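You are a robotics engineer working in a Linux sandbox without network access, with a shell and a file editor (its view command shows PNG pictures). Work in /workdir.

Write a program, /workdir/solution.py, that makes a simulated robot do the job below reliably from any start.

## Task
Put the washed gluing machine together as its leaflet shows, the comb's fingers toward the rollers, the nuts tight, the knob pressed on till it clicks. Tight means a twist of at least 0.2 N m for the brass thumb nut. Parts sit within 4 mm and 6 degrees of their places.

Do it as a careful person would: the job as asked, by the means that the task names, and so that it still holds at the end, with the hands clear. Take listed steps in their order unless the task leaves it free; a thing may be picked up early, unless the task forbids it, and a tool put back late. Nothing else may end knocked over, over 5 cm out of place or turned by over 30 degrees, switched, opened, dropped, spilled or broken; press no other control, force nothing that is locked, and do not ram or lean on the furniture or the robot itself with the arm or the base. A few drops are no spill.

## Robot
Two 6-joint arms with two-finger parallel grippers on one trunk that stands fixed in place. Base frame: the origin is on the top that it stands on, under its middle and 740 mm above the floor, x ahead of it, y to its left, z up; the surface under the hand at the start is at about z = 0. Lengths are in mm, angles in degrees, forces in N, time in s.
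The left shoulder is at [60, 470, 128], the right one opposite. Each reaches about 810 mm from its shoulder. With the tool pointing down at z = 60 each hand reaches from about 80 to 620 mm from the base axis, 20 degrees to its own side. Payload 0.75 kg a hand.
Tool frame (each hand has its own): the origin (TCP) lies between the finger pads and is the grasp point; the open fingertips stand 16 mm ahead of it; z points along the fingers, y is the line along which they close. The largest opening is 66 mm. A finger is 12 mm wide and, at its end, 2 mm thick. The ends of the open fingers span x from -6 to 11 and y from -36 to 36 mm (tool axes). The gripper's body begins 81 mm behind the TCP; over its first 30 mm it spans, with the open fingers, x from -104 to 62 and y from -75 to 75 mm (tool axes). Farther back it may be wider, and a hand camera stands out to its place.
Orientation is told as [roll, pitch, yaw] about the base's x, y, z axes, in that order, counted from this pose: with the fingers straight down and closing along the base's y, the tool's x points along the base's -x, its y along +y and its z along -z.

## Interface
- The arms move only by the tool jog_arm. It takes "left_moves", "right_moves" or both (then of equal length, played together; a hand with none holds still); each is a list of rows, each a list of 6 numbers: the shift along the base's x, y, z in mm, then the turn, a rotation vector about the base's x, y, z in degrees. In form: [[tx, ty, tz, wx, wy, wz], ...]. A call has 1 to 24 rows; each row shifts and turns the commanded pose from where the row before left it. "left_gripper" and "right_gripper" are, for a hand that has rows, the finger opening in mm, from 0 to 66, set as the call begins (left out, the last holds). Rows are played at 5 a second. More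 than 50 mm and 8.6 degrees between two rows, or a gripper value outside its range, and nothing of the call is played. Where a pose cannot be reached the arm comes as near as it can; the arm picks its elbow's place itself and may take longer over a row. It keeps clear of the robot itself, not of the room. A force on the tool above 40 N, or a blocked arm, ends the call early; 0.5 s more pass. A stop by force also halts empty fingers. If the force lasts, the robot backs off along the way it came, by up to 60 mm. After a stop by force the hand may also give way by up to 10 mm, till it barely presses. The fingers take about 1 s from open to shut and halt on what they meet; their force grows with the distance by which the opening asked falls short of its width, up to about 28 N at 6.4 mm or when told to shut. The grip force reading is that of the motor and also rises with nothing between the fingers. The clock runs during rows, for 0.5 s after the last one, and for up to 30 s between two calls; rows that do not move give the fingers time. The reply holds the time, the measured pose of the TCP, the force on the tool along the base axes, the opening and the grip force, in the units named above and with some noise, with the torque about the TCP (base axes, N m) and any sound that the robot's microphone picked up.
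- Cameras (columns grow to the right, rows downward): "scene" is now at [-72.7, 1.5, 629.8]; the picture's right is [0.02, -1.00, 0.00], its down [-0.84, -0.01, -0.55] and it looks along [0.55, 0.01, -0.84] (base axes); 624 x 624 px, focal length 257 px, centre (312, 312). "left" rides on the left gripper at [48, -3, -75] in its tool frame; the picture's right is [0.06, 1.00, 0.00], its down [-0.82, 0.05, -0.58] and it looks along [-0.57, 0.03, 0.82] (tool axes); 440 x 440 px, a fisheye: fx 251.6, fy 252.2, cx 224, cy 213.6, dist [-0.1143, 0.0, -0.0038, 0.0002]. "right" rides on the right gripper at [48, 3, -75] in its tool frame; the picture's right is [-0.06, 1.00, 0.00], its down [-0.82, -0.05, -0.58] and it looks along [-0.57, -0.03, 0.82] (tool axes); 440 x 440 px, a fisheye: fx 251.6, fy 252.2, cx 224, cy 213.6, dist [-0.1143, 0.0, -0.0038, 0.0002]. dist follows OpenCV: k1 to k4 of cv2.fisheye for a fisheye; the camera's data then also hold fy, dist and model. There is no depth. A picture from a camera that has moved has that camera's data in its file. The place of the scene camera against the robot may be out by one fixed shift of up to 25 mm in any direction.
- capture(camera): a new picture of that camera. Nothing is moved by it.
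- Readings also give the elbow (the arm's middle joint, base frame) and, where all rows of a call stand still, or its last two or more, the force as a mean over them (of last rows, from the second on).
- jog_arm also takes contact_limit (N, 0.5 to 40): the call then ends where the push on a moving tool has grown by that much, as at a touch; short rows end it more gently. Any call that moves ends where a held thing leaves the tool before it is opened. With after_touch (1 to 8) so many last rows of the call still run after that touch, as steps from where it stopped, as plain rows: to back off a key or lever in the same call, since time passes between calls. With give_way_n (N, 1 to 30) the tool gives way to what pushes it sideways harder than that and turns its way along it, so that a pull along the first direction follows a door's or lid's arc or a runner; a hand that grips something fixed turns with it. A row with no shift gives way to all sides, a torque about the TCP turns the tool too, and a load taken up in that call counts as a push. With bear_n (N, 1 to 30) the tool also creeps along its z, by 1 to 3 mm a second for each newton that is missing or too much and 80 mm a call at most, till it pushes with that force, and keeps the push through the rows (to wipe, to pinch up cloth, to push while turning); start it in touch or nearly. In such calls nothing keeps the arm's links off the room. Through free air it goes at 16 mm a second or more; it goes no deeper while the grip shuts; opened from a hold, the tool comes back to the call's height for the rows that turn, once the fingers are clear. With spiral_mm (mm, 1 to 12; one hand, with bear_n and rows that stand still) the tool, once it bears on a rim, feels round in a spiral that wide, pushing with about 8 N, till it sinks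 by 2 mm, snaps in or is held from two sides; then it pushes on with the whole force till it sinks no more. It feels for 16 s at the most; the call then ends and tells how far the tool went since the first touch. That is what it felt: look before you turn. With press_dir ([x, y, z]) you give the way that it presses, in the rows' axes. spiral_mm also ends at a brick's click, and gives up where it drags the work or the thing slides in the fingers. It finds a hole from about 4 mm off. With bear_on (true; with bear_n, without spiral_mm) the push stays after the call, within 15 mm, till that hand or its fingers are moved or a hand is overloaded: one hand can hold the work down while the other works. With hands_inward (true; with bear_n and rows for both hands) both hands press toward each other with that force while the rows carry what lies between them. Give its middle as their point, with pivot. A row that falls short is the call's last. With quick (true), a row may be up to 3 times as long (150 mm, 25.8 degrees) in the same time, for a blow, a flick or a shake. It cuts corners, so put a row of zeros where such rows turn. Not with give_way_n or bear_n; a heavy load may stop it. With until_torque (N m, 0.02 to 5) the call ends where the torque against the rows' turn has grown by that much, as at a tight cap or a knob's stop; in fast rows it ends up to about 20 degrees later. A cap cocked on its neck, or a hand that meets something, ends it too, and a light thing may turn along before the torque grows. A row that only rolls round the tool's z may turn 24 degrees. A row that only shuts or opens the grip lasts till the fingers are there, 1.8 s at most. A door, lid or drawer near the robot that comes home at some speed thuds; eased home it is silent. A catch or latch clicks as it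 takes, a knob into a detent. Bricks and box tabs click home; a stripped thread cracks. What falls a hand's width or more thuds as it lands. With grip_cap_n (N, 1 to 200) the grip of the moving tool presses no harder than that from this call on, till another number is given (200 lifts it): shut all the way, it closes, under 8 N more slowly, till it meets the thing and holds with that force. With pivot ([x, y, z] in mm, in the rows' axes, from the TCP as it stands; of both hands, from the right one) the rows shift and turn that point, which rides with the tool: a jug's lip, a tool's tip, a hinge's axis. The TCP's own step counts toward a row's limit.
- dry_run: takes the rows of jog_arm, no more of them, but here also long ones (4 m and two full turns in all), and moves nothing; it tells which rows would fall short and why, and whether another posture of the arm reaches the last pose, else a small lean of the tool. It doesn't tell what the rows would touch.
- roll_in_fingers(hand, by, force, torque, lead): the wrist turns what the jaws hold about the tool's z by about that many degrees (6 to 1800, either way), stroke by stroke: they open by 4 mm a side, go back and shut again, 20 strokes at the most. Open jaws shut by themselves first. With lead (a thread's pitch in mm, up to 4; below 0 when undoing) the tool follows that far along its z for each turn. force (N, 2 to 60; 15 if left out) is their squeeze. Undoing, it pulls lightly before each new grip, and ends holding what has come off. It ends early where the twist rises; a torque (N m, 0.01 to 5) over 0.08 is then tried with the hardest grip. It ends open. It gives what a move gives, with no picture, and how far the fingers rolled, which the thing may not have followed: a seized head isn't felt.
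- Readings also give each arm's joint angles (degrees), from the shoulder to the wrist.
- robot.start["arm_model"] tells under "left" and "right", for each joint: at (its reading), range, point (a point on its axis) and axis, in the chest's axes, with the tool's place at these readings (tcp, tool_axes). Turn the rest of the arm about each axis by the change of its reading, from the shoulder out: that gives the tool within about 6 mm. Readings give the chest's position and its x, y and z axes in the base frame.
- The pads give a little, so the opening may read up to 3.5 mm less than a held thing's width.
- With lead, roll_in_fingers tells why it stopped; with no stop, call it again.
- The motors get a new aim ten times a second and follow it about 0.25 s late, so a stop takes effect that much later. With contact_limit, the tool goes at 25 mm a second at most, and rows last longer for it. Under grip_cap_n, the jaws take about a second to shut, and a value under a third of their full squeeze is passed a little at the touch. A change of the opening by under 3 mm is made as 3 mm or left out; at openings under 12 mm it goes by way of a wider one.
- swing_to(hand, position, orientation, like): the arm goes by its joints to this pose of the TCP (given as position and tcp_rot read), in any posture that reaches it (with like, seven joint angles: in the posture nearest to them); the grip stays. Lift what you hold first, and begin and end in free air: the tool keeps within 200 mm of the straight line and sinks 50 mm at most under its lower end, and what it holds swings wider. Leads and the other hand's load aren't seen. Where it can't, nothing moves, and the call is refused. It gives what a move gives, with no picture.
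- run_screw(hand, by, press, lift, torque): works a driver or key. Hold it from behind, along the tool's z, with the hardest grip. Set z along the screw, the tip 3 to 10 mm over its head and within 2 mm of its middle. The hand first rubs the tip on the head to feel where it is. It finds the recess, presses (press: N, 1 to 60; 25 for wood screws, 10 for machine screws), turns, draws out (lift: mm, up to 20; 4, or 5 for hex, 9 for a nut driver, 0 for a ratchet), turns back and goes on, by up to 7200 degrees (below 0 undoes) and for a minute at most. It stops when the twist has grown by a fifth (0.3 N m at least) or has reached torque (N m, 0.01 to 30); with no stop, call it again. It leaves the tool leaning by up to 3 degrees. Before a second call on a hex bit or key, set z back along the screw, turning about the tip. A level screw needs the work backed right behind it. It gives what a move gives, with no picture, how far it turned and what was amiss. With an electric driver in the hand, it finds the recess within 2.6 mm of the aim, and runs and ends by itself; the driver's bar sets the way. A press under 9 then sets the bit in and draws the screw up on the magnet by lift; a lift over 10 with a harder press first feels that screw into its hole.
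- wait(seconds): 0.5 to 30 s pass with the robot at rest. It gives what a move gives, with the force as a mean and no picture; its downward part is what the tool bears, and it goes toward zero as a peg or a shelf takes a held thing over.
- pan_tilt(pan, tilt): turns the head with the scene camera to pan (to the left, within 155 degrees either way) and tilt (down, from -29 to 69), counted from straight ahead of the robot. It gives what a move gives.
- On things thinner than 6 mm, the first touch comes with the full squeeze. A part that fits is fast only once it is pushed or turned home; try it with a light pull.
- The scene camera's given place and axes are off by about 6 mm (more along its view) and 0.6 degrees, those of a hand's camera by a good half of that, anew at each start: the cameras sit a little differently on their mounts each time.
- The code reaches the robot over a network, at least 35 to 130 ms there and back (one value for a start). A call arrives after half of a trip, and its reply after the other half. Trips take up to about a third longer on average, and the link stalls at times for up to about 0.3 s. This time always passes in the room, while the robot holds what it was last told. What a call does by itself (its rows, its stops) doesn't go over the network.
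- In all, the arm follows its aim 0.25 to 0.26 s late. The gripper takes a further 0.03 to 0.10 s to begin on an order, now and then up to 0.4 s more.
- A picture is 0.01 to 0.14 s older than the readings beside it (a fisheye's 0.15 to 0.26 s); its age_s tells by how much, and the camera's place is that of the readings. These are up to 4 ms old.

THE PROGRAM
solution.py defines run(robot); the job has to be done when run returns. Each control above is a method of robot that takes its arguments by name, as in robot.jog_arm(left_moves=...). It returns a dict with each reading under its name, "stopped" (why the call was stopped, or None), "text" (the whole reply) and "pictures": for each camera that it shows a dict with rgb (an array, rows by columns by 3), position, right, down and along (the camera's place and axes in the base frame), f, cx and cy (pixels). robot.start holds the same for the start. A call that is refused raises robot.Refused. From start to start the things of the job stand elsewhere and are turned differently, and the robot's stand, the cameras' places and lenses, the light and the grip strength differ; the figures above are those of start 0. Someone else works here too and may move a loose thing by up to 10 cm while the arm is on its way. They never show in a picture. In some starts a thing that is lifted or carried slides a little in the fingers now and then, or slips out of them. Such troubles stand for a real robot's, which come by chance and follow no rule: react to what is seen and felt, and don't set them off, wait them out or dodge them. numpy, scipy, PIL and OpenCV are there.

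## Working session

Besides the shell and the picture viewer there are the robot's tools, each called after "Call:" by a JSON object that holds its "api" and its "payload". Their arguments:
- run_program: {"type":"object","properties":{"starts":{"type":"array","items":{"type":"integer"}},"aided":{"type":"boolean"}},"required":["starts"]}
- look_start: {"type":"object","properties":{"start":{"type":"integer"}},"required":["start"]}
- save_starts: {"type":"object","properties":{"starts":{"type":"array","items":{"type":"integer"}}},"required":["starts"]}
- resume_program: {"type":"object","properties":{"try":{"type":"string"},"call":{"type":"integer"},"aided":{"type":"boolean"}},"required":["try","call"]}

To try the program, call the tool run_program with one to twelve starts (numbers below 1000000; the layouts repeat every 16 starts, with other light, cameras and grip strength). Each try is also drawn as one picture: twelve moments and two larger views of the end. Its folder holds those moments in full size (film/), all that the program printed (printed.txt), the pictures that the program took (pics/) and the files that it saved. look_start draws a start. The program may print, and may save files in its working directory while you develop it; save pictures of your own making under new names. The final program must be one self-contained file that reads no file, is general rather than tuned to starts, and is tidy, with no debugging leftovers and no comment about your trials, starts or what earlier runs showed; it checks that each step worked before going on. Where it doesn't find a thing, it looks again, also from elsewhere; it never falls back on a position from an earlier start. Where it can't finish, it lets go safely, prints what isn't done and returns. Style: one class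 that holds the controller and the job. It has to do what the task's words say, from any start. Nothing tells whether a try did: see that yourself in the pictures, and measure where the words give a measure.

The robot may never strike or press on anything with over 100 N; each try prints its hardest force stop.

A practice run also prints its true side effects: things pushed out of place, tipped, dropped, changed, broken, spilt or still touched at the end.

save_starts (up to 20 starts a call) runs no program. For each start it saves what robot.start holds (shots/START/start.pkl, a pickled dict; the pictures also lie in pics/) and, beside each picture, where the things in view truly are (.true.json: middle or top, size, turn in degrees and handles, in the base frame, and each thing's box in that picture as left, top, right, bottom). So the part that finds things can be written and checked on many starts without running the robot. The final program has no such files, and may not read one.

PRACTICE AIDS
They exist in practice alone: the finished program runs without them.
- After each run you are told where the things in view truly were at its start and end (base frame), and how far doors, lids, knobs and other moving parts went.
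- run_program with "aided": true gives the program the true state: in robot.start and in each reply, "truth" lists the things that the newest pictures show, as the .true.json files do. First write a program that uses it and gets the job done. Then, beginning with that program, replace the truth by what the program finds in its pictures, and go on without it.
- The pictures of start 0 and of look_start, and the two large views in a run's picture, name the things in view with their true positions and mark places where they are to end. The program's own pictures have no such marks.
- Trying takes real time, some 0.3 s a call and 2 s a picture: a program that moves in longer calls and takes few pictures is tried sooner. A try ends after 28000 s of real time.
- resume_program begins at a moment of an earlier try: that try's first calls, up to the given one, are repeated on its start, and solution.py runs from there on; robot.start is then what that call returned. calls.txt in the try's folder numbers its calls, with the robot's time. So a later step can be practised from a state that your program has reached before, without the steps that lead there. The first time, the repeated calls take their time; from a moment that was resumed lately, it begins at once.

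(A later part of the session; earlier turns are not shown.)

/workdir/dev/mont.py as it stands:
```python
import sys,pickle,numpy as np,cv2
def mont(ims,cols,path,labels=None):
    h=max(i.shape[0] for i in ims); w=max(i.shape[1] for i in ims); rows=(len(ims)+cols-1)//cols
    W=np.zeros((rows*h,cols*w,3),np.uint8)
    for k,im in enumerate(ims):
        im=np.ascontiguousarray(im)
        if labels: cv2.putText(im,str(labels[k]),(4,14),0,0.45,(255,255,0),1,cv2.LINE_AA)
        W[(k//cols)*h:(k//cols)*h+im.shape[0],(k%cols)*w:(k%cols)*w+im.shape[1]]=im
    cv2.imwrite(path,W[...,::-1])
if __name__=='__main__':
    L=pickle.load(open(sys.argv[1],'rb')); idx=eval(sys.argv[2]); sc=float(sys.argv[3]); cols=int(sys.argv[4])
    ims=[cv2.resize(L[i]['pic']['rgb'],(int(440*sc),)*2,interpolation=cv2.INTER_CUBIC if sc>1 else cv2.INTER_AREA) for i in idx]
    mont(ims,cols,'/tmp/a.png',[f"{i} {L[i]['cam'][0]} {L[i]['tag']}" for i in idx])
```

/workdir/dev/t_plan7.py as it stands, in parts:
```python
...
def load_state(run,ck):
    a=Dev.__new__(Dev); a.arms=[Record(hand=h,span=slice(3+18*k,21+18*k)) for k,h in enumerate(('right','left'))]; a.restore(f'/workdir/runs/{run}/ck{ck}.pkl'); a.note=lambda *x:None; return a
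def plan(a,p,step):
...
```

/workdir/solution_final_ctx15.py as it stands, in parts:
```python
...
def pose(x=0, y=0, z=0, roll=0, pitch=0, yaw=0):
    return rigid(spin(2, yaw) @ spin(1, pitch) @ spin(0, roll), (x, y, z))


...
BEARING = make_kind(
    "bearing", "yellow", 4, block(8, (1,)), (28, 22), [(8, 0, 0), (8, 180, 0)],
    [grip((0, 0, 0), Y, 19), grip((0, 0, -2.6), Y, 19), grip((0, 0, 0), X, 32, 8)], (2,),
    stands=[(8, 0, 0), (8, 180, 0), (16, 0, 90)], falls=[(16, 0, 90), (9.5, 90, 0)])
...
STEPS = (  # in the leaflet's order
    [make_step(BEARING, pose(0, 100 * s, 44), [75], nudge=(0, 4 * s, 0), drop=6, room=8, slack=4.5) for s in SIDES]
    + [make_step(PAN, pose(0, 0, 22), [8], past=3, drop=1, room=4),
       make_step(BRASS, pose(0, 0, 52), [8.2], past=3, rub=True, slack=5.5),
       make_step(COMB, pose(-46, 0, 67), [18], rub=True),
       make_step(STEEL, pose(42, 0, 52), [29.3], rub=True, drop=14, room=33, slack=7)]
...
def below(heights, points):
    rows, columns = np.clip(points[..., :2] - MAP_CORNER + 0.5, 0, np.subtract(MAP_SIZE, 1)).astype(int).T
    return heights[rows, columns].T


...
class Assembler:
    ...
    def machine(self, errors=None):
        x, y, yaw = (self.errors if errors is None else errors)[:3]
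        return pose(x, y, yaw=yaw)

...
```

View /tmp/a.png

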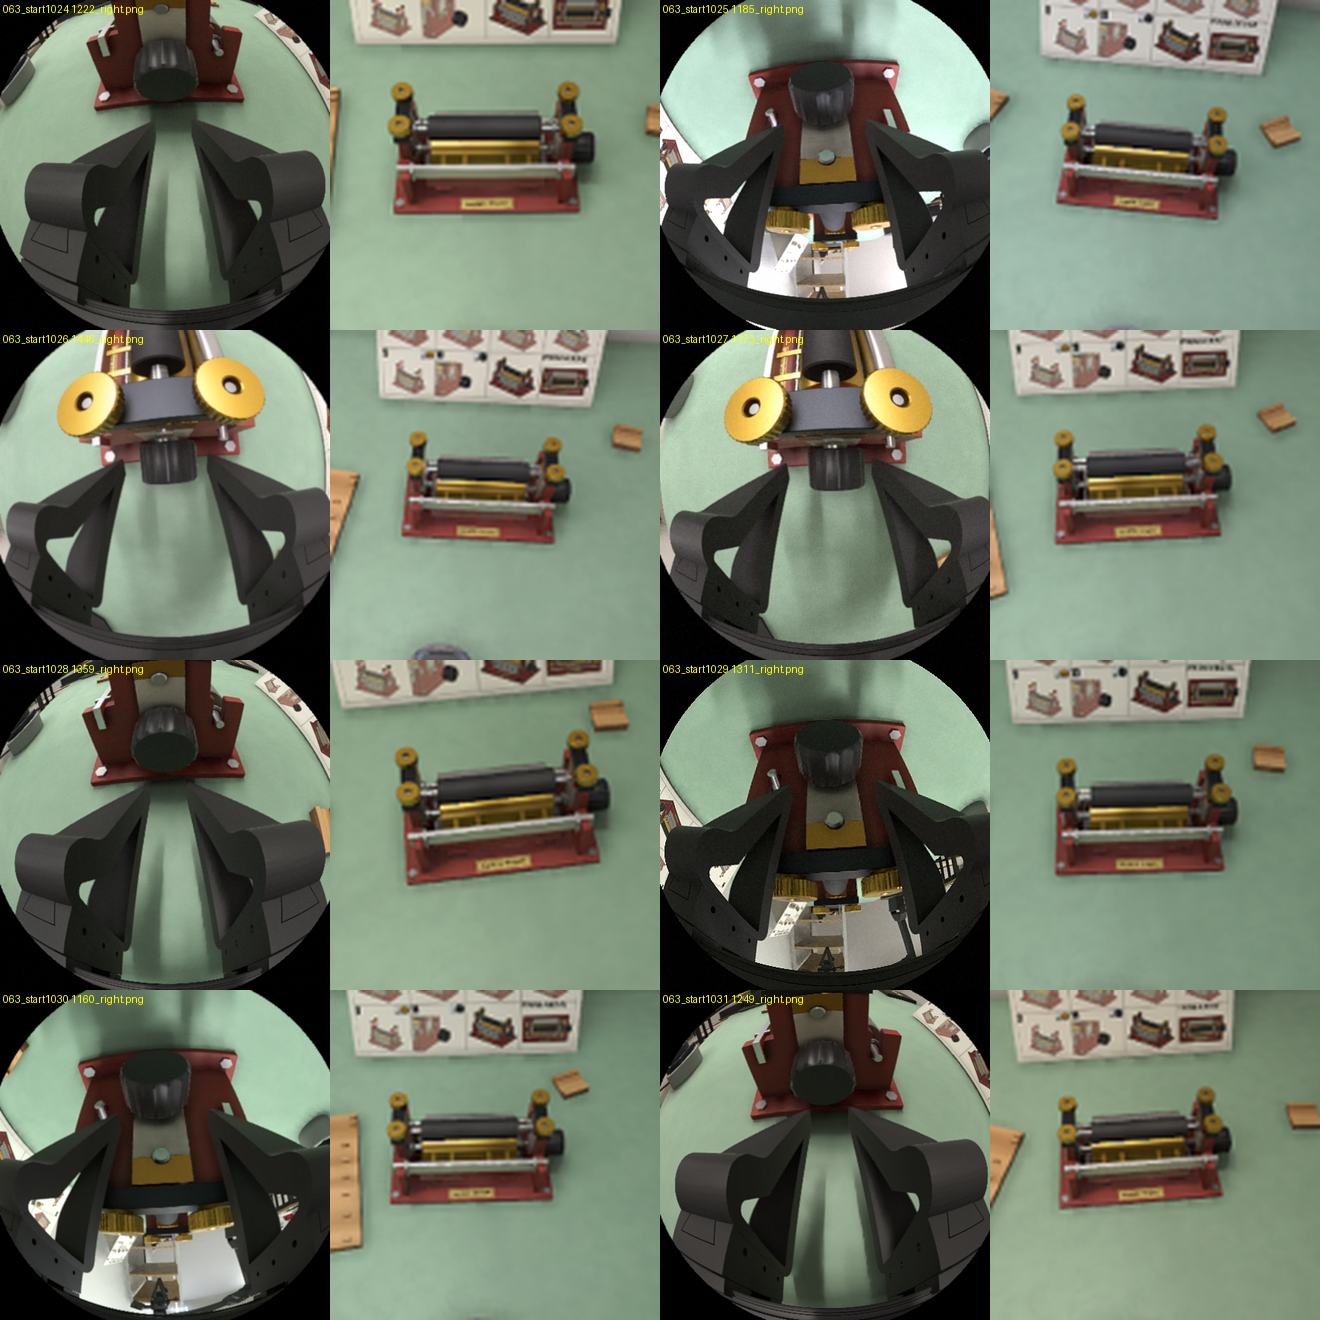

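Call:
{"api": "run_program", "payload": {"starts": [1032,1033,1034,1035,1036,1037,1038,1039]}}

```text
start 1032: the program ran to its end; ended at 2759 s after 1358 calls; force stops 0; side effects: none; picture: runs/064_start1032/film.png
truly, at the start (base frame, mm): 
truly, at the end (base frame, mm): glue pan middle [200.0, 1.0, 22.0], turned -90.0 degrees; bronze half bearing middle [200.0, 100.0, 44.0], turned -90.0 degrees; white spacer block middle [200.0, 100.0, 73.0], turned -90.0 degrees; bronze half bearing middle [200.0, -100.0, 102.0], turned -90.0 degrees; black cap bar middle [201.0, -100.0, 117.0], turned 91.0 degrees; white spacer block middle [200.0, -100.0, 73.0], turned 90.0 degrees; black cap bar middle [200.0, 101.0, 117.0], turned -90.0 degrees; brass glue roller middle [200.0, -7.0, 52.0], turned -180.0 degrees; rubber feed roller middle [200.0, -1.0, 94.0], turned -180.0 degrees; steel metering roller middle [242.0, 1.0, 52.0], turned -180.0 degrees; pick-off comb middle [163.0, 0.0, 67.0], turned -90.0 degrees; brass thumb nut middle [225.0, 100.0, 130.0], turned 6.0 degrees; brass thumb nut middle [225.0, -100.0, 130.0], turned 23.0 degrees; brass thumb nut middle [175.0, -100.0, 130.0], turned -165.0 degrees; brass thumb nut middle [175.0, 100.0, 130.0], turned 87.0 degrees; black winding knob middle [201.0, -127.0, 52.0], turned -180.0 degrees
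Setback: the nut slipped out of the left hand.
The gluing machine is put together.

start 1033: the program ran to its end; ended at 1964 s after 1057 calls; force stops 0; side effects: none; picture: runs/064_start1033/film.png
truly, at the start (base frame, mm): glue pan middle [462.0, -3.0, 14.0], turned -77.0 degrees; bronze half bearing middle [373.0, -411.0, 8.0], turned -31.0 degrees; white spacer block middle [122.0, -335.0, 21.0], turned -129.0 degrees; bronze half bearing middle [230.0, -333.0, 8.0], turned -91.0 degrees; black cap bar middle [395.0, -215.0, 6.0], turned 73.0 degrees; bronze half bearing middle [133.0, -149.0, 8.0], turned 142.0 degrees; white spacer block middle [183.0, -119.0, 21.0], turned 158.0 degrees; bronze half bearing middle [288.0, -413.0, 8.0], turned -61.0 degrees; black cap bar middle [242.0, -507.0, 6.0], turned -47.0 degrees; brass glue roller middle [244.0, 253.0, 38.0], turned -165.0 degrees; rubber feed roller middle [309.0, 278.0, 28.0], turned -165.0 degrees; steel metering roller middle [367.0, 294.0, 27.0], turned -165.0 degrees; pick-off comb middle [435.0, 312.0, 23.0], turned -75.0 degrees; brass thumb nut middle [352.0, -333.0, 7.0], turned -21.0 degrees; brass thumb nut middle [416.0, -350.0, 7.0], turned -36.0 degrees; brass thumb nut middle [440.0, -411.0, 7.0], turned 124.0 degrees
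truly, at the end (base frame, mm): glue pan middle [300.0, -50.0, 22.0], turned -90.0 degrees; bronze half bearing middle [300.0, 50.0, 44.0], turned 90.0 degrees; white spacer block middle [300.0, -150.0, 73.0], turned 90.0 degrees; bronze half bearing middle [300.0, -150.0, 102.0], turned -90.0 degrees; black cap bar middle [300.0, -150.0, 117.0], turned 90.0 degrees; white spacer block middle [300.0, 50.0, 73.0], turned -90.0 degrees; bronze half bearing middle [300.0, 50.0, 102.0], turned 90.0 degrees; black cap bar middle [299.0, 50.0, 117.0], turned 90.0 degrees; brass glue roller middle [300.0, -56.0, 52.0], turned 180.0 degrees; rubber feed roller middle [299.0, -50.0, 94.0], turned 0.0 degrees; steel metering roller middle [342.0, -51.0, 52.0], turned 180.0 degrees; pick-off comb middle [263.0, -51.0, 67.0], turned -90.0 degrees; brass thumb nut middle [275.0, 50.0, 130.0], turned 40.0 degrees; brass thumb nut middle [275.0, -150.0, 130.0], turned -4.0 degrees; brass thumb nut middle [325.0, -150.0, 130.0], turned -170.0 degrees; brass thumb nut middle [325.0, 50.0, 130.0], turned 144.0 degrees
The gluing machine is put together.

start 1034: the program ran to its end; ended at 1971 s after 1086 calls; force stops 0; side effects: none; picture: runs/064_start1034/film.png
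truly, at the start (base frame, mm): 
truly, at the end (base frame, mm): glue pan middle [301.0, -151.0, 22.0], turned -90.0 degrees; bronze half bearing middle [300.0, -250.0, 44.0], turned 90.0 degrees; white spacer block middle [300.0, -250.0, 73.0], turned -90.0 degrees; bronze half bearing middle [300.0, -50.0, 102.0], turned -90.0 degrees; black cap bar middle [301.0, -50.0, 117.0], turned 90.0 degrees; bronze half bearing middle [300.0, -50.0, 44.0], turned 90.0 degrees; white spacer block middle [300.0, -50.0, 73.0], turned -90.0 degrees; bronze half bearing middle [300.0, -250.0, 102.0], turned -90.0 degrees; black cap bar middle [300.0, -250.0, 117.0], turned -90.0 degrees; brass glue roller middle [299.0, -156.0, 52.0], turned 180.0 degrees; rubber feed roller middle [299.0, -150.0, 94.0], turned 0.0 degrees; steel metering roller middle [342.0, -150.0, 52.0], turned 180.0 degrees; pick-off comb middle [262.0, -151.0, 67.0], turned -90.0 degrees; brass thumb nut middle [275.0, -50.0, 130.0], turned 110.0 degrees; brass thumb nut middle [275.0, -250.0, 130.0], turned -124.0 degrees; brass thumb nut middle [325.0, -250.0, 130.0], turned 83.0 degrees
The gluing machine is put together.

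start 1035: the program ran to its end; ended at 2191 s after 1230 calls; force stops 0; side effects: none; picture: runs/064_start1035/film.png
truly, at the start (base frame, mm): glue pan middle [441.0, -44.0, 14.0], turned 92.0 degrees; bronze half bearing middle [305.0, -264.0, 8.0], turned 111.0 degrees; white spacer block middle [235.0, -444.0, 21.0], turned 75.0 degrees; bronze half bearing middle [223.0, -347.0, 8.0], turned -74.0 degrees; black cap bar middle [191.0, -58.0, 6.0], turned -26.0 degrees; bronze half bearing middle [289.0, -364.0, 8.0], turned -155.0 degrees; white spacer block middle [471.0, -400.0, 21.0], turned 135.0 degrees; bronze half bearing middle [149.0, -344.0, 8.0], turned -86.0 degrees; black cap bar middle [408.0, -494.0, 6.0], turned -149.0 degrees; brass glue roller middle [160.0, 172.0, 38.0], turned -164.0 degrees; rubber feed roller middle [224.0, 199.0, 28.0], turned -164.0 degrees; steel metering roller middle [282.0, 216.0, 27.0], turned -164.0 degrees; pick-off comb middle [498.0, 184.0, 11.0], turned -93.0 degrees; brass thumb nut middle [116.0, -133.0, 7.0], turned 25.0 degrees; brass thumb nut middle [537.0, -438.0, 7.0], turned 9.0 degrees; brass thumb nut middle [487.0, -157.0, 7.0], turned 22.0 degrees
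truly, at the end (base frame, mm): glue pan middle [301.0, -49.0, 22.0], turned 90.0 degrees; bronze half bearing middle [300.0, 50.0, 44.0], turned -90.0 degrees; white spacer block middle [300.0, 50.0, 73.0], turned -90.0 degrees; bronze half bearing middle [300.0, 50.0, 102.0], turned 90.0 degrees; black cap bar middle [299.0, 50.0, 117.0], turned 90.0 degrees; white spacer block middle [300.0, -150.0, 73.0], turned 90.0 degrees; bronze half bearing middle [300.0, -150.0, 102.0], turned -90.0 degrees; black cap bar middle [300.0, -151.0, 117.0], turned -90.0 degrees; brass glue roller middle [300.0, -57.0, 52.0], turned 0.0 degrees; rubber feed roller middle [300.0, -49.0, 94.0], turned 0.0 degrees; steel metering roller middle [342.0, -51.0, 52.0], turned 180.0 degrees; pick-off comb middle [263.0, -51.0, 67.0], turned -90.0 degrees; brass thumb nut middle [275.0, 50.0, 130.0], turned 32.0 degrees; brass thumb nut middle [325.0, -150.0, 130.0], turned 45.0 degrees; brass thumb nut middle [275.0, -150.0, 130.0], turned -84.0 degrees; brass thumb nut middle [325.0, 50.0, 130.0], turned 66.0 degrees
The gluing machine is put together.

start 1036: the program ran to its end; ended at 2128 s after 1105 calls; force stops 0; side effects: none; picture: runs/064_start1036/film.png
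truly, at the start (base frame, mm): 
truly, at the end (base frame, mm): glue pan middle [201.0, -50.0, 22.0], turned 90.0 degrees; white spacer block middle [200.0, -150.0, 73.0], turned 90.0 degrees; bronze half bearing middle [200.0, 50.0, 102.0], turned 90.0 degrees; black cap bar middle [200.0, -149.0, 117.0], turned 90.0 degrees; bronze half bearing middle [200.0, 51.0, 44.0], turned -90.0 degrees; white spacer block middle [200.0, 51.0, 73.0], turned -90.0 degrees; bronze half bearing middle [200.0, -150.0, 102.0], turned -90.0 degrees; black cap bar middle [200.0, 50.0, 117.0], turned 91.0 degrees; brass glue roller middle [199.0, -56.0, 52.0], turned 180.0 degrees; rubber feed roller middle [200.0, -48.0, 94.0], turned 180.0 degrees; steel metering roller middle [242.0, -51.0, 52.0], turned -180.0 degrees; pick-off comb middle [163.0, -51.0, 67.0], turned -90.0 degrees; brass thumb nut middle [225.0, 50.0, 130.0], turned -128.0 degrees; brass thumb nut middle [175.0, -150.0, 130.0], turned 173.0 degrees; brass thumb nut middle [225.0, -150.0, 130.0], turned -135.0 degrees; brass thumb nut middle [175.0, 50.0, 130.0], turned -9.0 degrees
The gluing machine is put together.

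start 1037: the program ran to its end; ended at 2374 s after 1234 calls; force stops 0; side effects: none; picture: runs/064_start1037/film.png
truly, at the start (base frame, mm): 
truly, at the end (base frame, mm): glue pan middle [301.0, 0.0, 22.0], turned -90.0 degrees; white spacer block middle [300.0, 101.0, 73.0], turned -90.0 degrees; bronze half bearing middle [300.0, -100.0, 102.0], turned -90.0 degrees; black cap bar middle [301.0, -100.0, 117.0], turned 90.0 degrees; bronze half bearing middle [300.0, 101.0, 44.0], turned 90.0 degrees; white spacer block middle [300.0, -100.0, 73.0], turned -90.0 degrees; bronze half bearing middle [300.0, 100.0, 102.0], turned 90.0 degrees; black cap bar middle [301.0, 100.0, 117.0], turned -90.0 degrees; brass glue roller middle [300.0, -6.0, 52.0], turned 0.0 degrees; rubber feed roller middle [300.0, 2.0, 94.0], turned -180.0 degrees; steel metering roller middle [342.0, -1.0, 52.0], turned 180.0 degrees; pick-off comb middle [263.0, -1.0, 67.0], turned -90.0 degrees; brass thumb nut middle [275.0, -100.0, 130.0], turned 88.0 degrees; brass thumb nut middle [275.0, 100.0, 130.0], turned -128.0 degrees; brass thumb nut middle [325.0, 100.0, 130.0], turned 34.0 degrees; brass thumb nut middle [325.0, -100.0, 130.0], turned -176.0 degrees
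Setback: the comb does not lie where it was seen.
Setback: the spacer slipped out of the right hand.
The gluing machine is put together.

start 1038: the program ran to its end; ended at 2767 s after 861 calls; force stops 0; side effects: none; picture: runs/064_start1038/film.png
truly, at the start (base frame, mm): glue pan middle [362.0, -109.0, 14.0], turned 103.0 degrees; bronze half bearing middle [101.0, -326.0, 8.0], turned -40.0 degrees; white spacer block middle [268.0, -544.0, 21.0], turned -92.0 degrees; bronze half bearing middle [21.0, -292.0, 8.0], turned -89.0 degrees; black cap bar middle [199.0, -318.0, 6.0], turned 10.0 degrees; bronze half bearing middle [514.0, -420.0, 8.0], turned -150.0 degrees; white spacer block middle [203.0, -236.0, 21.0], turned 41.0 degrees; bronze half bearing middle [235.0, -446.0, 8.0], turned -85.0 degrees; black cap bar middle [240.0, -397.0, 6.0], turned -82.0 degrees; brass glue roller middle [145.0, 218.0, 38.0], turned -164.0 degrees; rubber feed roller middle [210.0, 245.0, 28.0], turned -164.0 degrees; steel metering roller middle [267.0, 262.0, 27.0], turned -164.0 degrees; pick-off comb middle [403.0, 299.0, 19.0], turned 6.0 degrees; brass thumb nut middle [28.0, -224.0, 7.0], turned 136.0 degrees; brass thumb nut middle [367.0, -480.0, 7.0], turned -18.0 degrees; brass thumb nut middle [150.0, -357.0, 7.0], turned -89.0 degrees
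truly, at the end (base frame, mm): glue pan middle [201.0, -49.0, 22.0], turned 90.0 degrees; bronze half bearing middle [200.0, -150.0, 44.0], turned 90.0 degrees; white spacer block middle [200.0, 50.0, 73.0], turned 90.0 degrees; bronze half bearing middle [200.0, 50.0, 102.0], turned 90.0 degrees; black cap bar middle [199.0, -318.0, 6.0], turned 10.0 degrees; white spacer block middle [200.0, -150.0, 73.0], turned -90.0 degrees; bronze half bearing middle [289.0, -5.0, 10.0], turned 96.0 degrees; black cap bar middle [240.0, -397.0, 6.0], turned -82.0 degrees; brass glue roller middle [199.0, -58.0, 52.0], turned -180.0 degrees; rubber feed roller middle [200.0, -51.0, 94.0], turned -180.0 degrees; steel metering roller middle [242.0, -51.0, 52.0], turned 180.0 degrees; pick-off comb middle [163.0, -51.0, 67.0], turned -90.0 degrees; brass thumb nut middle [28.0, -224.0, 7.0], turned 136.0 degrees; brass thumb nut middle [367.0, -480.0, 7.0], turned -18.0 degrees; brass thumb nut middle [150.0, -357.0, 7.0], turned -89.0 degrees; brass thumb nut middle [368.0, -330.0, 7.0], turned 31.0 degrees
Setback: the spacer slipped out of the right hand.
Setback: the bearing slipped out of the left hand.
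Setback: no bearing is seen within reach.
Setback: no bearing is seen within reach.
Setback: no bearing is seen within reach.
Setback: no bearing is seen within reach.
Setback: no bearing is seen within reach.
Setback: no bearing is seen within reach.
Setback: no bearing is seen within reach.
Setback: no bearing is seen within reach.
Setback: no bearing is seen within reach.
Setback: no bearing is seen within reach.
Not done: step 11, the bearing.
Not done: step 12, the cap bar.
Not done: step 13, the cap bar.
Not done: step 14, the nut.
Not done: step 15, the nut.
Not done: step 16, the nut.
Not done: step 17, the nut.
Not done: step 18, the knob.

start 1039: the program ran to its end; ended at 2237 s after 1260 calls; force stops 0; side effects: none; picture: runs/064_start1039/film.png
truly, at the start (base frame, mm): glue pan middle [463.0, -14.0, 14.0], turned 80.0 degrees; bronze half bearing middle [393.0, -222.0, 8.0], turned -94.0 degrees; white spacer block middle [437.0, -305.0, 21.0], turned -47.0 degrees; bronze half bearing middle [326.0, -251.0, 8.0], turned -89.0 degrees; black cap bar middle [166.0, -11.0, 6.0], turned 154.0 degrees; bronze half bearing middle [328.0, -462.0, 8.0], turned -121.0 degrees; white spacer block middle [532.0, -407.0, 21.0], turned 76.0 degrees; bronze half bearing middle [298.0, -337.0, 8.0], turned -87.0 degrees; black cap bar middle [185.0, -309.0, 6.0], turned 145.0 degrees; brass glue roller middle [139.0, 206.0, 38.0], turned -176.0 degrees; rubber feed roller middle [208.0, 219.0, 28.0], turned -176.0 degrees; steel metering roller middle [268.0, 223.0, 27.0], turned -176.0 degrees; pick-off comb middle [363.0, 213.0, 11.0], turned 97.0 degrees; brass thumb nut middle [258.0, -548.0, 7.0], turned -73.0 degrees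; brass thumb nut middle [85.0, -109.0, 7.0], turned -52.0 degrees; brass thumb nut middle [529.0, -327.0, 7.0], turned -52.0 degrees
truly, at the end (base frame, mm): glue pan middle [301.0, -49.0, 22.0], turned 90.0 degrees; white spacer block middle [300.0, -150.0, 73.0], turned 90.0 degrees; bronze half bearing middle [300.0, -150.0, 102.0], turned -90.0 degrees; black cap bar middle [299.0, 50.0, 117.0], turned -90.0 degrees; bronze half bearing middle [300.0, 50.0, 44.0], turned 90.0 degrees; white spacer block middle [300.0, 50.0, 73.0], turned -90.0 degrees; bronze half bearing middle [300.0, 50.0, 102.0], turned 90.0 degrees; black cap bar middle [300.0, -150.0, 117.0], turned 90.0 degrees; brass glue roller middle [299.0, -56.0, 52.0], turned 0.0 degrees; rubber feed roller middle [300.0, -50.0, 94.0], turned 0.0 degrees; steel metering roller middle [342.0, -51.0, 52.0], turned -180.0 degrees; pick-off comb middle [263.0, -51.0, 67.0], turned -90.0 degrees; brass thumb nut middle [275.0, 50.0, 130.0], turned 67.0 degrees; brass thumb nut middle [325.0, 50.0, 130.0], turned -170.0 degrees; brass thumb nut middle [275.0, -150.0, 130.0], turned 60.0 degrees; brass thumb nut middle [325.0, -150.0, 130.0], turned -98.0 degrees
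Setback: the right arm was halted: stopped in row 5 (right hand): the arm was blocked (hand on something outside); the commanded pose is now the measured one.
The gluing machine is put together.
```

View /workdir/runs/064_start1038/film.png

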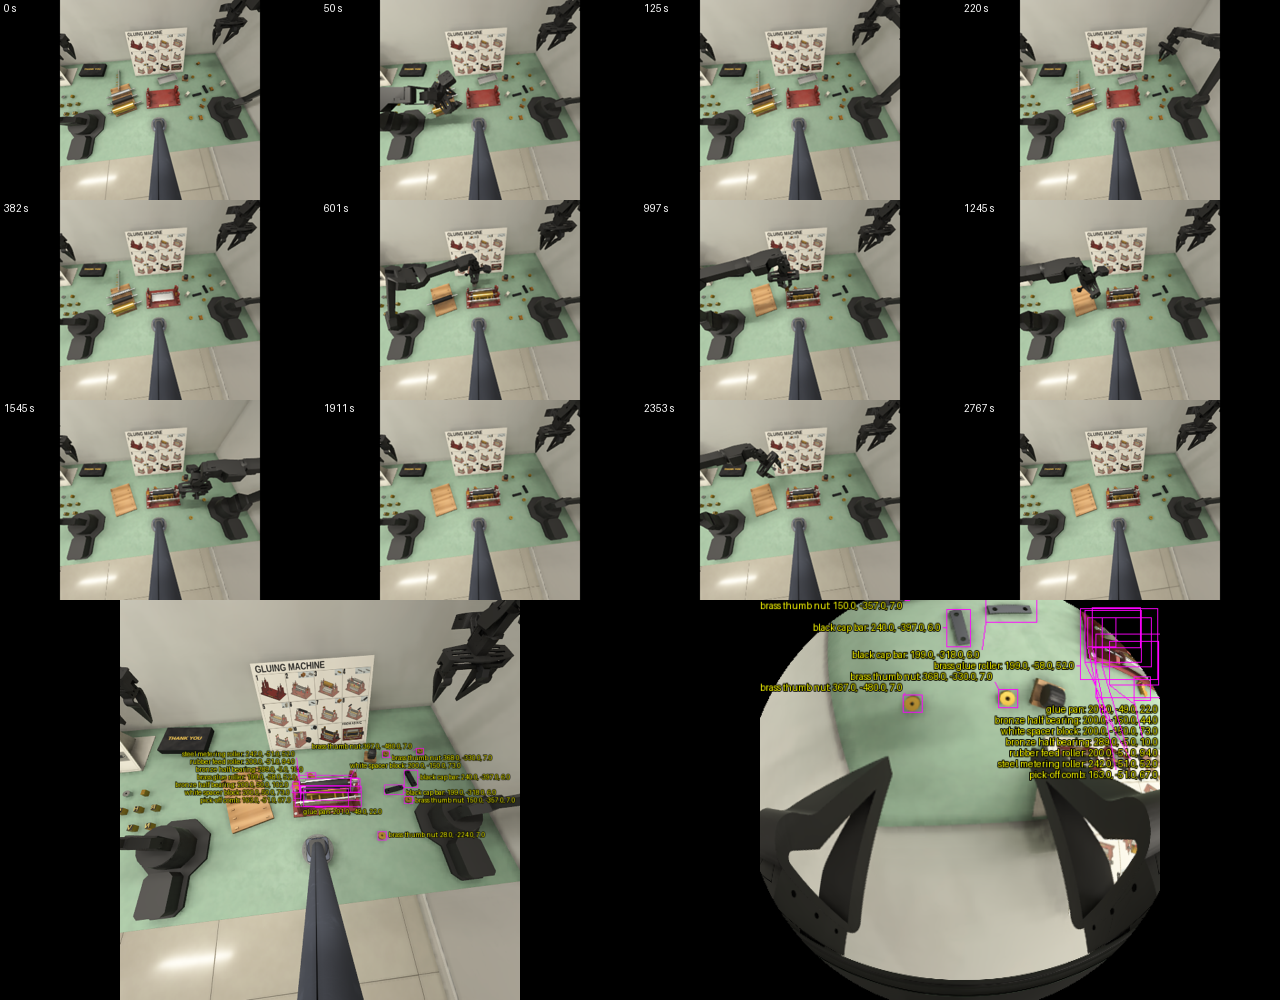

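```bash
cd /workdir; ls runs/064_start1038/pics | wc -l; ls runs/064_start1038/pics | tail -20; ls dev; cat dev/harness.py; cat dev/e_res.py; cat dev/e_job.py
```

```text
600
903_right.json
903_right.png
905_right.json
905_right.png
907_right.json
907_right.png
909_right.json
909_right.png
911_right.json
911_right.png
913_right.json
913_right.png
917_right.json
917_right.png
921_right.json
921_right.png
923_right.json
923_right.png
925_right.json
925_right.png
__pycache__
ba.py
bot.py
build.sh
cam.py
core.py
e_check.py
e_drop.py
e_dry.py
e_dry2.py
e_end.py
e_flip.py
e_id.py
e_ins.py
e_job.py
e_k4.py
e_knob.py
e_knob2.py
e_knob3.py
e_leaf.py
e_nut.py
e_nut2.py
e_nut3.py
e_res.py
e_survey.py
e_t1.py
e_t2.py
e_tight.py
e_truth.py
ed.py
ed1.py
eng.py
f.sh
fit_finger.py
fit_frame.py
fit_kin.py
fit_knob.py
fit_parts.py
fit_parts2.py
fit_parts3.py
fit_stiff.py
frame4.pkl
harness.py
init_frame.py
kin.py
lastpics.py
lib.py
mk.py
mont.py
n.sh
nn.sh
p1.py
p2.py
p3.py
p4.py
p5.py
p6.py
r_check.py
r_drop.py
resume.txt
t1.py
t10.py
t2.py
t3.py
t4.py
t5.py
t6.py
t7.py
t8.py
t9.py
t_31.py
t_bias.py
t_bias2.py
t_bore.py
t_c.py
t_col.py
t_comb.py
t_comb2.py
t_det.py
t_det2.py
t_dry.py
t_dry2.py
t_dry3.py
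t_dry4.py
t_dry5.py
t_e.py
t_fing.py
t_foot.py
t_frame.py
t_grip.py
t_held.py
t_held2.py
t_hub.py
t_hub2.py
t_id.py
t_id2.py
t_id3.py
t_id4.py
t_knob.py
t_lab.py
t_light.py
t_nutr.py
t_off.py
t_pics.py
t_plan.py
t_plan2.py
t_plan3.py
t_plan4.py
t_plan5.py
t_plan6.py
t_plan7.py
t_plan8.py
t_plank.py
t_prof.py
t_s11.py
t_seat.py
t_stat.py
t_stat2.py
t_stat3.py
t_tight.py
t_tight2.py
t_tmp.py
t_track.py
t_wall.py
t_wall2.py
t_wall3.py
t_wall4.py
t_way.py
t_way2.py
t_way3.py
t_way4.py
t_wide.py
t_x.py
truth.py
v.py
views4.pkl
vp.py

# ======================= dev harness =======================
import pickle, time, os, sys, re
np.set_printoptions(precision=2,suppress=True,linewidth=170,floatmode='fixed')
cv2.setNumThreads(0)
def guarded(robot,body):
    import traceback
    a=Dev(robot)
    try: body(a)
    except Exception as e:
        a.say('EXC',repr(e)[:300],[f'{f.name}:{f.lineno}' for f in traceback.extract_tb(e.__traceback__)][2:])
    finally: a.save()
class Dev(Assembler):
    def __init__(s,robot):
        s.log=[]; s.tag=''; s.t0=time.process_time(); s.w0=time.time()
        class R:
            start=robot.start; n=0; Refused=robot.Refused
            def __getattr__(r,name):
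                f=getattr(robot,name)
                def g(**kw):
                    out=f(**kw); r.n+=1
                    if name=='capture': s.last=out; s.pic=out['pictures'][kw['camera']]
                    return out
                return g
        r=R()
        if 'left_position' not in r.start or 'left' not in r.start.get('pictures',{}) or 'scene' not in r.start['pictures']:
            r.start=dict(robot.wait(seconds=0.5)); r.start['pictures']={h:robot.capture(camera=h)['pictures'][h] for h in ('left','right')}; r.n=3
        super().__init__(r)
    def say(s,*a): print(f'[{s.robot.n} {s.reading["time_s"]:.0f}s cpu{time.process_time()-s.t0:.0f}]',*a,flush=True)
    def look(s,arm,*a,**k):
        v=super().look(arm,*a,**k)
        with open('pics.pkl','ab') as f: pickle.dump(s.pic,f)
        s.log.append(dict(pose=v.pose,free=np.packbits(v.free),hand=arm.hand,tool=v.tool,gap=s.gap(arm),motors=v.motors,machine=s.machine(),tag=s.tag,n=s.robot.n,
            things=[(t.kind.name,t.pose.copy()) for t in s.loose],fitted=[(t.kind.name,t.seat) for t in s.fitted],held=(arm.held.name,arm.grasp.copy()) if arm.held else None,fit=(v.fit.score,v.fit.length),truth=s.last.get('truth'),fallen=set(s.fallen)))
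        if s.verbose: s.say('look',len(s.log)-1,arm.hand,'frame %.2f %d'%(v.fit.score,v.fit.length),'trim',arm.trim)
        return v
    verbose=False
    def scan(s,v,c,r,*a):
        F=super().scan(v,c,r,*a); s.log[-1].update(centre=c,radius=r,found=[(f.kind.name,f.pose.copy(),f.quality) for f in F]); return F
    def census(s): return ' '.join('%s%s(%.0f,%.0f,%.1f)'%(t.kind.name[:3],'v' if t.pose[2,2]<-.5 else '',*t.pose[:2,3],t.quality) for t in sorted(s.loose,key=lambda t:t.kind.name))
    def count(s): return ' '.join('%s:%d'%(k.name[:4],n) for k in KINDS for n in [sum(t.kind is k for t in s.loose)] if n!=k.count) or 'complete'
    def save(s): pickle.dump(dict(log=s.log,errors=s.errors,doubt=s.doubt,bare=np.packbits(s.bare),pale=np.packbits(s.pale),seen=np.packbits(s.seen),clutter=np.packbits(s.clutter),loose=[(t.kind.name,t.pose,t.quality,t.scale,t.shown) for t in s.loose],mounts=[getattr(a,'mount',None) for a in s.arms]),open('log.pkl','wb'))
    quiet=False
    def note(s,*a):
        with open('notes.txt','a') as f: print(f'[{s.robot.n} {s.reading["time_s"]:.0f}s L{len(s.log)-1}]',*[round(float(x),2) if isinstance(x,(float,np.floating)) else x for x in a],file=f)
    STATE=('errors','doubt','loose','fitted','seen','bare','pale','clutter','arms','failures','tried','fallen','focus')
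    def dump(s,path):
        class P(pickle.Pickler):
            def persistent_id(p,o): return o.name if any(o is k for k in KINDS) else next((i for i,t in enumerate(STEPS) if t is o),None)
        for t in s.loose: t.mask=None
        d={k:getattr(s,k) for k in s.STATE}; d['worker']=s.worker.hand if s.worker else None
        for k in ('seen','bare','pale','clutter'): d[k]=np.packbits(d[k])
        with open(path,'wb') as f: P(f).dump(d)
    def restore(s,path,arms=False):
        class U(pickle.Unpickler):
            def persistent_load(p,n): return STEPS[n] if isinstance(n,int) else next(k for k in KINDS if k.name==n)
        d=U(open(path,'rb')).load()
        for k in ('seen','bare','pale','clutter'): d[k]=np.unpackbits(d[k])[:MAP_SIZE[0]*MAP_SIZE[1]].reshape(MAP_SIZE)>0
        for new,old in zip(s.arms,d.pop('arms')):
            for k in (old.__dict__ if arms else ('mount','mat','given')): setattr(new,k,getattr(old,k))
        s.tried=[]; s.__dict__.update(d); s.worker=next((a for a in s.arms if getattr(a,'hand',0)==d.get('worker')),None); s.walls=wall_distance(s.pale&~s.bare|~s.seen,s.bare,s.machine())
    def prepare(s):
        S=os.getcwd().split('start')[-1]; path=f'/workdir/cache/{S}.pkl'
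        if os.path.exists(path): s.restore(path)
        else:
            s.get_bearings(); s.survey(); s.dump(path)
    def watch(s,arm,*a):
        v=super().watch(arm,*a); s.log[-1]['grasp']=arm.grasp; return v
    def where(s,e):
        import traceback
        return ' '.join(f'{f.name}:{f.lineno}' for f in traceback.extract_tb(e.__traceback__)[2:])
    def get_bearings(s):
        if s.walls is not None and s.loose: return
        S=os.getcwd().split('start')[-1]; path=f'/workdir/cache/{S}.pkl'
        if s.cached and os.path.exists(path): s.restore(path)
        else: super().get_bearings(); s.dump(path)
        s.say(s.count(),s.machine()[:2,3].round()); s.note('CENSUS',s.census())
    cached=False
    def do(s,k):
        s.tag=STEPS[k].kind.name; s.note('=====',k,s.tag)
        super().do(k); s.dump(f'ck{k+1}.pkl'); s.note('DONE',k+1,'call',s.robot.n,'wall',int(time.time()-s.w0))
    def persist(s,action,kind=None):
        if getattr(action,'args',None) and action.args[0]<s.first: return True
        if getattr(action,'args',None) and action.args[0]>=s.last_step: return True
        return super().persist(action,kind)
    first=0; last_step=99
    drop_in=None
    def play(s,arm,aims,gap=None,*a,**k):
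        """dev: let the part fall after so many rows of carrying"""
        if s.drop_in is None or not arm.held or gap is not None: return super().play(arm,aims,gap,*a,**k)
        if s.drop_in>=len(aims): s.drop_in-=len(aims); return super().play(arm,aims,gap,*a,**k)
        n,s.drop_in=s.drop_in,None
        super().play(arm,list(aims[:n+1]),None,*a,**k)
        kind,arm.held,s.focus=arm.held,None,s.carried(arm)[:3,3]
        super().play(arm,list(aims[n+1:n+3]) or [arm.aim],min(arm.width+20,66),halts=("",))
        s.fallen.add(kind.name); s.note('DROPPED',kind.name,s.focus)
        raise Setback(f"the {kind.name} was let fall")
def body(a):
    src,k=open('/workdir/dev/resume.txt').read().split()[:2]; last=int(open('/workdir/dev/resume.txt').read().split()[2])
    a.restore(f'/workdir/runs/{src}/ck{k}.pkl',arms=True); a.first=int(k); a.last_step=last
    for arm in a.arms: arm.parked=False
    undone=a.assemble()
    a.say('undone',undone,'wall',int(time.time()-a.w0))
def run(robot): guarded(robot,body)
def body(a):
    undone=a.assemble()
    import resource
    a.say('undone',undone,'wall',int(time.time()-a.w0),'MB',resource.getrusage(resource.RUSAGE_SELF).ru_maxrss//1000)
def run(robot): guarded(robot,body)
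```

```bash
cd /workdir/dev; ls ../runs/064_start1038/pics | head -4; cat ../runs/064_start1038/pics/925_right.json; cat lib.py; cat t_plan8.py; cat t_pics.py; awk '{print}' ../runs/064_start1038/calls.txt | sed -n 380,480p | awk '{printf "%s:%s:%s ", $1,$2,substr($4,1,3)}'
```

```text
000_left.json
000_left.png
000_right.json
000_right.png
{"position": [302.0, -316.1, 237.1], "right": [0.905, 0.4254, -0.0081], "down": [0.3466, -0.7258, 0.5942], "along": [0.2469, -0.5406, -0.8043], "f": 251.6, "cx": 224.0, "cy": 213.6, "fy": 252.2, "dist": [-0.1143, 0.0, -0.0038, 0.0002], "model": "fisheye", "age_s": 0.179}"""dev: load the sources as one module namespace"""
import glob, sys, pickle, types
def source(): return ''.join(open(f).read() for f in sorted(glob.glob('/workdir/src/[0-9]*.py')))
open('/workdir/dev/core.py','w').write(source())
sys.path.insert(0,'/workdir/dev')
from core import *
from mont import mont
np.set_printoptions(precision=2,suppress=True,linewidth=170,floatmode='fixed')
def show(view,items=(),sc=2,gamma=0.75,mask=None,others=()):
    rgb=view.rgb.copy()
    if mask is not None: rgb[~mask]=rgb[~mask]*0.6+np.array([0,0,70])
    im=cv2.resize((255*(rgb/255.)**gamma).clip(0,255).astype(np.uint8),None,fx=sc,fy=sc,interpolation=cv2.INTER_CUBIC)
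    items=list(items)
    for k,(sh,T) in enumerate(items):
        P,_=in_sight(view,sh,T,items[:k]+items[k+1:]+list(others))
        for u,v in ((project(view,P)+.5)*sc-.5).round().astype(int):
            if 0<=v<im.shape[0]-1 and 0<=u<im.shape[1]-1: im[v:v+1+(sc>2.4),u:u+1+(sc>2.4)]=[(0,255,255),(0,0,255),(255,0,255),(255,0,0)][k%4]
    return im
def read_pose(r,h): 
    return pose(*r[h+'_position'],*r[h+'_tcp_rot'])@DOWN
def load(run):
    D=pickle.load(open(f'/workdir/runs/{run}/log.pkl','rb'))
    if D['log'] and 'pic' not in D['log'][0]:
        f=open(f'/workdir/runs/{run}/pics.pkl','rb')
        for l in D['log']: l['pic']=pickle.load(f)
    return D
def view_of(l):
    v=make_view(l['pic']); v.pose=l['pose']; v.free=np.unpackbits(l['free'])[:v.free.size].reshape(v.free.shape)>0; v.tool=l['tool']; v.machine=l['machine']; paint(v); return v
PAL=np.array([(0,0,160),(0,200,255),(0,130,0),(255,220,0),(170,110,50),(255,0,0),(0,0,0),(100,100,130),(240,240,240)],np.uint8)
KIND={k.name:k for k in KINDS}
from t_plan7 import *
class Got(Exception): pass
for run in sys.argv[1:]:
    out=[]
    for k in (6,7,9,10,11,12,13,14,15,16):
        a=load_state(run,k); t0=time.time()
        def take(part,plan): raise Got(plan)
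        a.take=take
        try: a.fetch(STEPS[k])
        except Got as g: p=g.args[0]; out.append('%d:%s%.0f%s(%.0fs)'%(k,p.hand[0],p.cost,'' if p.end.spare==5 else '*',time.time()-t0))
        except Setback as e: out.append(f'{k}:NONE')
    print(run,*out,flush=True)
from lib import *
ims=[];lab=[]
for S in (0,3,5,6,7,9,10,12,13,14):
    D=load(f'010_start{S}')
    ls=[l for l in D['log'] if l['tag']=='comb']
    if ls:
        v=view_of(ls[0]); ims.append(show(v,(),1)[:330]); lab.append(S)
mont(ims,4,'/tmp/a.png',lab)
380:944.3:jog 381:947.2:jog 382:947.3:cap 383:948.6:jog 384:950.0:jog 385:952.0:jog 386:953.1:jog 387:954.8:jog 388:954.9:cap 389:963.6:jog 390:965.1:jog 391:971.5:jog 392:972.4:jog 393:972.4:cap 394:975.9:jog 395:977.9:jog 396:980.1:jog 397:982.0:jog 398:984.0:jog 399:984.1:cap 400:986.2:jog 401:986.4:cap 402:987.7:jog 403:988.9:jog 404:991.1:jog 405:991.1:cap 406:996.8:jog 407:996.9:cap 408:998.9:jog 409:999.0:cap 410:1001.5:jog 411:1003.5:jog 412:1005.5:jog 413:1006.9:jog 414:1006.9:cap 415:1008.2:jog 416:1008.3:cap 417:1010.5:jog 418:1011.5:jog 419:1013.0:jog 420:1013.1:cap 421:1044.1:jog 422:1045.6:jog 423:1052.2:jog 424:1056.7:jog 425:1056.8:cap 426:1087.8:jog 427:1088.7:jog 428:1090.0:jog 429:1090.1:cap 430:1121.1:jog 431:1122.0:jog 432:1123.4:jog 433:1123.5:cap 434:1131.5:jog 435:1135.7:jog 436:1135.8:cap 437:1142.9:jog 438:1146.3:jog 439:1146.3:cap 440:1155.2:jog 441:1159.2:jog 442:1159.5:cap 443:1168.2:jog 444:1172.0:jog 445:1172.0:cap 446:1178.4:jog 447:1182.2:jog 448:1182.3:cap 449:1198.3:jog 450:1203.3:jog 451:1203.3:cap 452:1218.3:jog 453:1223.1:jog 454:1223.2:cap 455:1228.1:jog 456:1228.2:cap 457:1233.9:jog 458:1233.9:cap 459:1238.0:jog 460:1238.0:cap 461:1241.3:jog 462:1241.3:cap 463:1244.6:jog 464:1244.7:cap 465:1251.1:jog 466:1251.2:cap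 467:1255.3:jog 468:1258.7:jog 469:1258.9:cap 470:1263.7:jog 471:1263.8:cap 472:1269.3:jog 473:1269.4:cap 474:1274.9:jog 475:1274.9:cap 476:1281.5:jog 477:1281.5:cap 478:1288.5:jog 479:1288.6:cap 480:1293.7:jog 
```

```bash
cd /workdir/dev; cat t_plan7.py; ls ../runs/064_start1038/pics/*.png | xargs -n1 basename | tr '\n' ' ' | grep -o "4[3-9][0-9]_[a-z]*" | tr '\n' ' '; ls -d ../runs/*start14 ../runs/*start1022 ../runs/*start1006 ../runs/*start2{06,22,54,70} ../runs/*start78; ls ../runs/*start270 ../runs/*start254
```

```text
from lib import *
exec(open('/workdir/dev/harness.py').read())
def load_state(run,ck):
    a=Dev.__new__(Dev); a.arms=[Record(hand=h,span=slice(3+18*k,21+18*k)) for k,h in enumerate(('right','left'))]; a.restore(f'/workdir/runs/{run}/ck{ck}.pkl'); a.note=lambda *x:None; return a
def plan(a,p,step):
    kind=step.kind; base=[x for x in a.loose if x.kind is not kind]; keep=a.loose; a.loose=base+[p]; out=[]; t0=time.time()
    heights = (np.array((step.gate + 10, step.hover)) - step.room) * step.back[2]
    goal = make_site(kind, lifted(a.machine() @ step.seat, step.room), 5, a.terrain(), step.lean, heights, step.room - step.drop)
    try:
        p,pl=a.choose(kind,goal); out='%s %.0f %s tilt%.0f cr%.0f'%(pl.hand[0],pl.cost,pl.end is goal,math.degrees(math.acos(-pl.pick[2,2])),crowding(pl.hand,joints(pl.hand,pl.pick),hand_points(pl.hold.width+pl.spare),a.terrain().errors[pl.hand]))
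    except Setback: out='NONE'
    a.loose=keep
    return out+' %.0fs'%(time.time()-t0)
if __name__=='__main__':
    for run,ck,xy in (('044_start200',1,(202,-403)),('044_start203',8,(146,-344)),('044_start206',12,(149,-357)),('045_start212',8,(118,-324)),('045_start213',8,(152,-366))):
        a=load_state(run,ck); p=min(a.loose,key=lambda p:norm(p.pose[:2,3]-xy))
        print(run,p.kind.name,p.pose[:3,3],[plan(a,p,STEPS[k]) for k in ((0,9) if p.kind is BEARING else (13,16))])
    for run in ('044_start200','044_start206','045_start208'):
        a=load_state(run,12)
        for ang in (0,60):
            print(run,ang,[(r,plan(a,Record(kind=NUT,pose=pose(*(SHOULDERS['right']+spin(2,ang)@X*r)[:2],6.5),quality=1.5,shown=1,scale=1),STEPS[16])) for r in (116,122,128,136)],flush=True)
430_right 436_right 441_left 447_left 449_left 453_left 456_left 458_left 463_left 465_left 469_left 475_right 479_right 484_right 487_left 490_right 493_left 496_right ../runs/010_start14
../runs/041_start14
../runs/042_start78
../runs/044_start206
../runs/046_start1006
../runs/049_start222
../runs/054_start254
../runs/055_start270
../runs/057_start1022
../runs/060_start1022
../runs/054_start254:
calls.txt
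ck1.pkl
ck10.pkl
ck11.pkl
ck12.pkl
ck13.pkl
ck14.pkl
ck15.pkl
ck16.pkl
ck17.pkl
ck18.pkl
ck2.pkl
ck3.pkl
ck4.pkl
ck5.pkl
ck6.pkl
ck7.pkl
ck8.pkl
ck9.pkl
film
film.png
log.pkl
notes.txt
pics
pics.pkl
printed.txt
solution.py

../runs/055_start270:
calls.txt
ck1.pkl
ck10.pkl
ck11.pkl
ck12.pkl
ck13.pkl
ck14.pkl
ck15.pkl
ck16.pkl
ck17.pkl
ck18.pkl
ck2.pkl
ck3.pkl
ck4.pkl
ck5.pkl
ck6.pkl
ck7.pkl
ck8.pkl
ck9.pkl
film
film.png
log.pkl
notes.txt
pics
pics.pkl
printed.txt
solution.py
```

```bash
cd /workdir/dev; cat > t_tmp.py <<'E'
from lib import *
from PIL import Image
names='465_left 469_left 475_right 479_right 484_right 487_left 490_right 493_left 496_right'.split()
mont([np.asarray(Image.open(f'../runs/064_start1038/pics/{n}.png').convert('RGB')) for n in names],3,'/tmp/a.png',names)
E
python t_tmp.py
cat > t_plan9.py <<'E'
from t_plan7 import *
a=load_state('055_start270',10)
print(a.machine()[:2,3],[ (x,below(a.walls,np.array((x,-5,0))).round()) for x in range(280,480,30)])
for yaw in (6,96):
  for rest in BEARING.rests+BEARING.falls:
    print(yaw,rest[2,3],plan(a,Record(kind=BEARING,pose=pose(289,-5,yaw=yaw)@rest,quality=1.5,shown=1,scale=1),STEPS[10]),flush=True)
E
python t_plan9.py
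```

```text
[200.64 -49.07] [(280, np.float32(168.0)), (310, np.float32(138.0)), (340, np.float32(108.0)), (370, np.float32(78.0)), (400, np.float32(48.0)), (430, np.float32(18.0)), (460, np.float32(-13.0))]
6 8.0 l 1 False tilt0 cr0 63s
6 8.0 r 4 True tilt0 cr0 1s
6 16.0 l 2 False tilt0 cr0 159s
6 9.5 NONE 38s
96 8.0 l 12 False tilt18 cr0 61s
96 8.0 r 27 False tilt9 cr0 17s
96 16.0 NONE 37s
96 9.5 l 14 False tilt0 cr0 38sTraceback (most recent call last):
  File "/workdir/dev/t_tmp.py", line 4, in <module>
    mont([np.asarray(Image.open(f'../runs/064_start1038/pics/{n}.png').convert('RGB')) for n in names],3,'/tmp/a.png',names)
    ~~~~^^^^^^^^^^^^^^^^^^^^^^^^^^^^^^^^^^^^^^^^^^^^^^^^^^^^^^^^^^^^^^^^^^^^^^^^^^^^^^^^^^^^^^^^^^^^^^^^^^^^^^^^^^^^^^^^^^^^
  File "/workdir/dev/mont.py", line 7, in mont
    if labels: cv2.putText(im,str(labels[k]),(4,14),0,0.45,(255,255,0),1,cv2.LINE_AA)
               ~~~~~~~~~~~^^^^^^^^^^^^^^^^^^^^^^^^^^^^^^^^^^^^^^^^^^^^^^^^^^^^^^^^^^^
cv2.error: OpenCV(4.12.0) :-1: error: (-5:Bad argument) in function 'putText'
> Overload resolution failed:
>  - img marked as output argument, but provided NumPy array marked as readonly
>  - Expected Ptr<cv::UMat> for argument 'img'
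```

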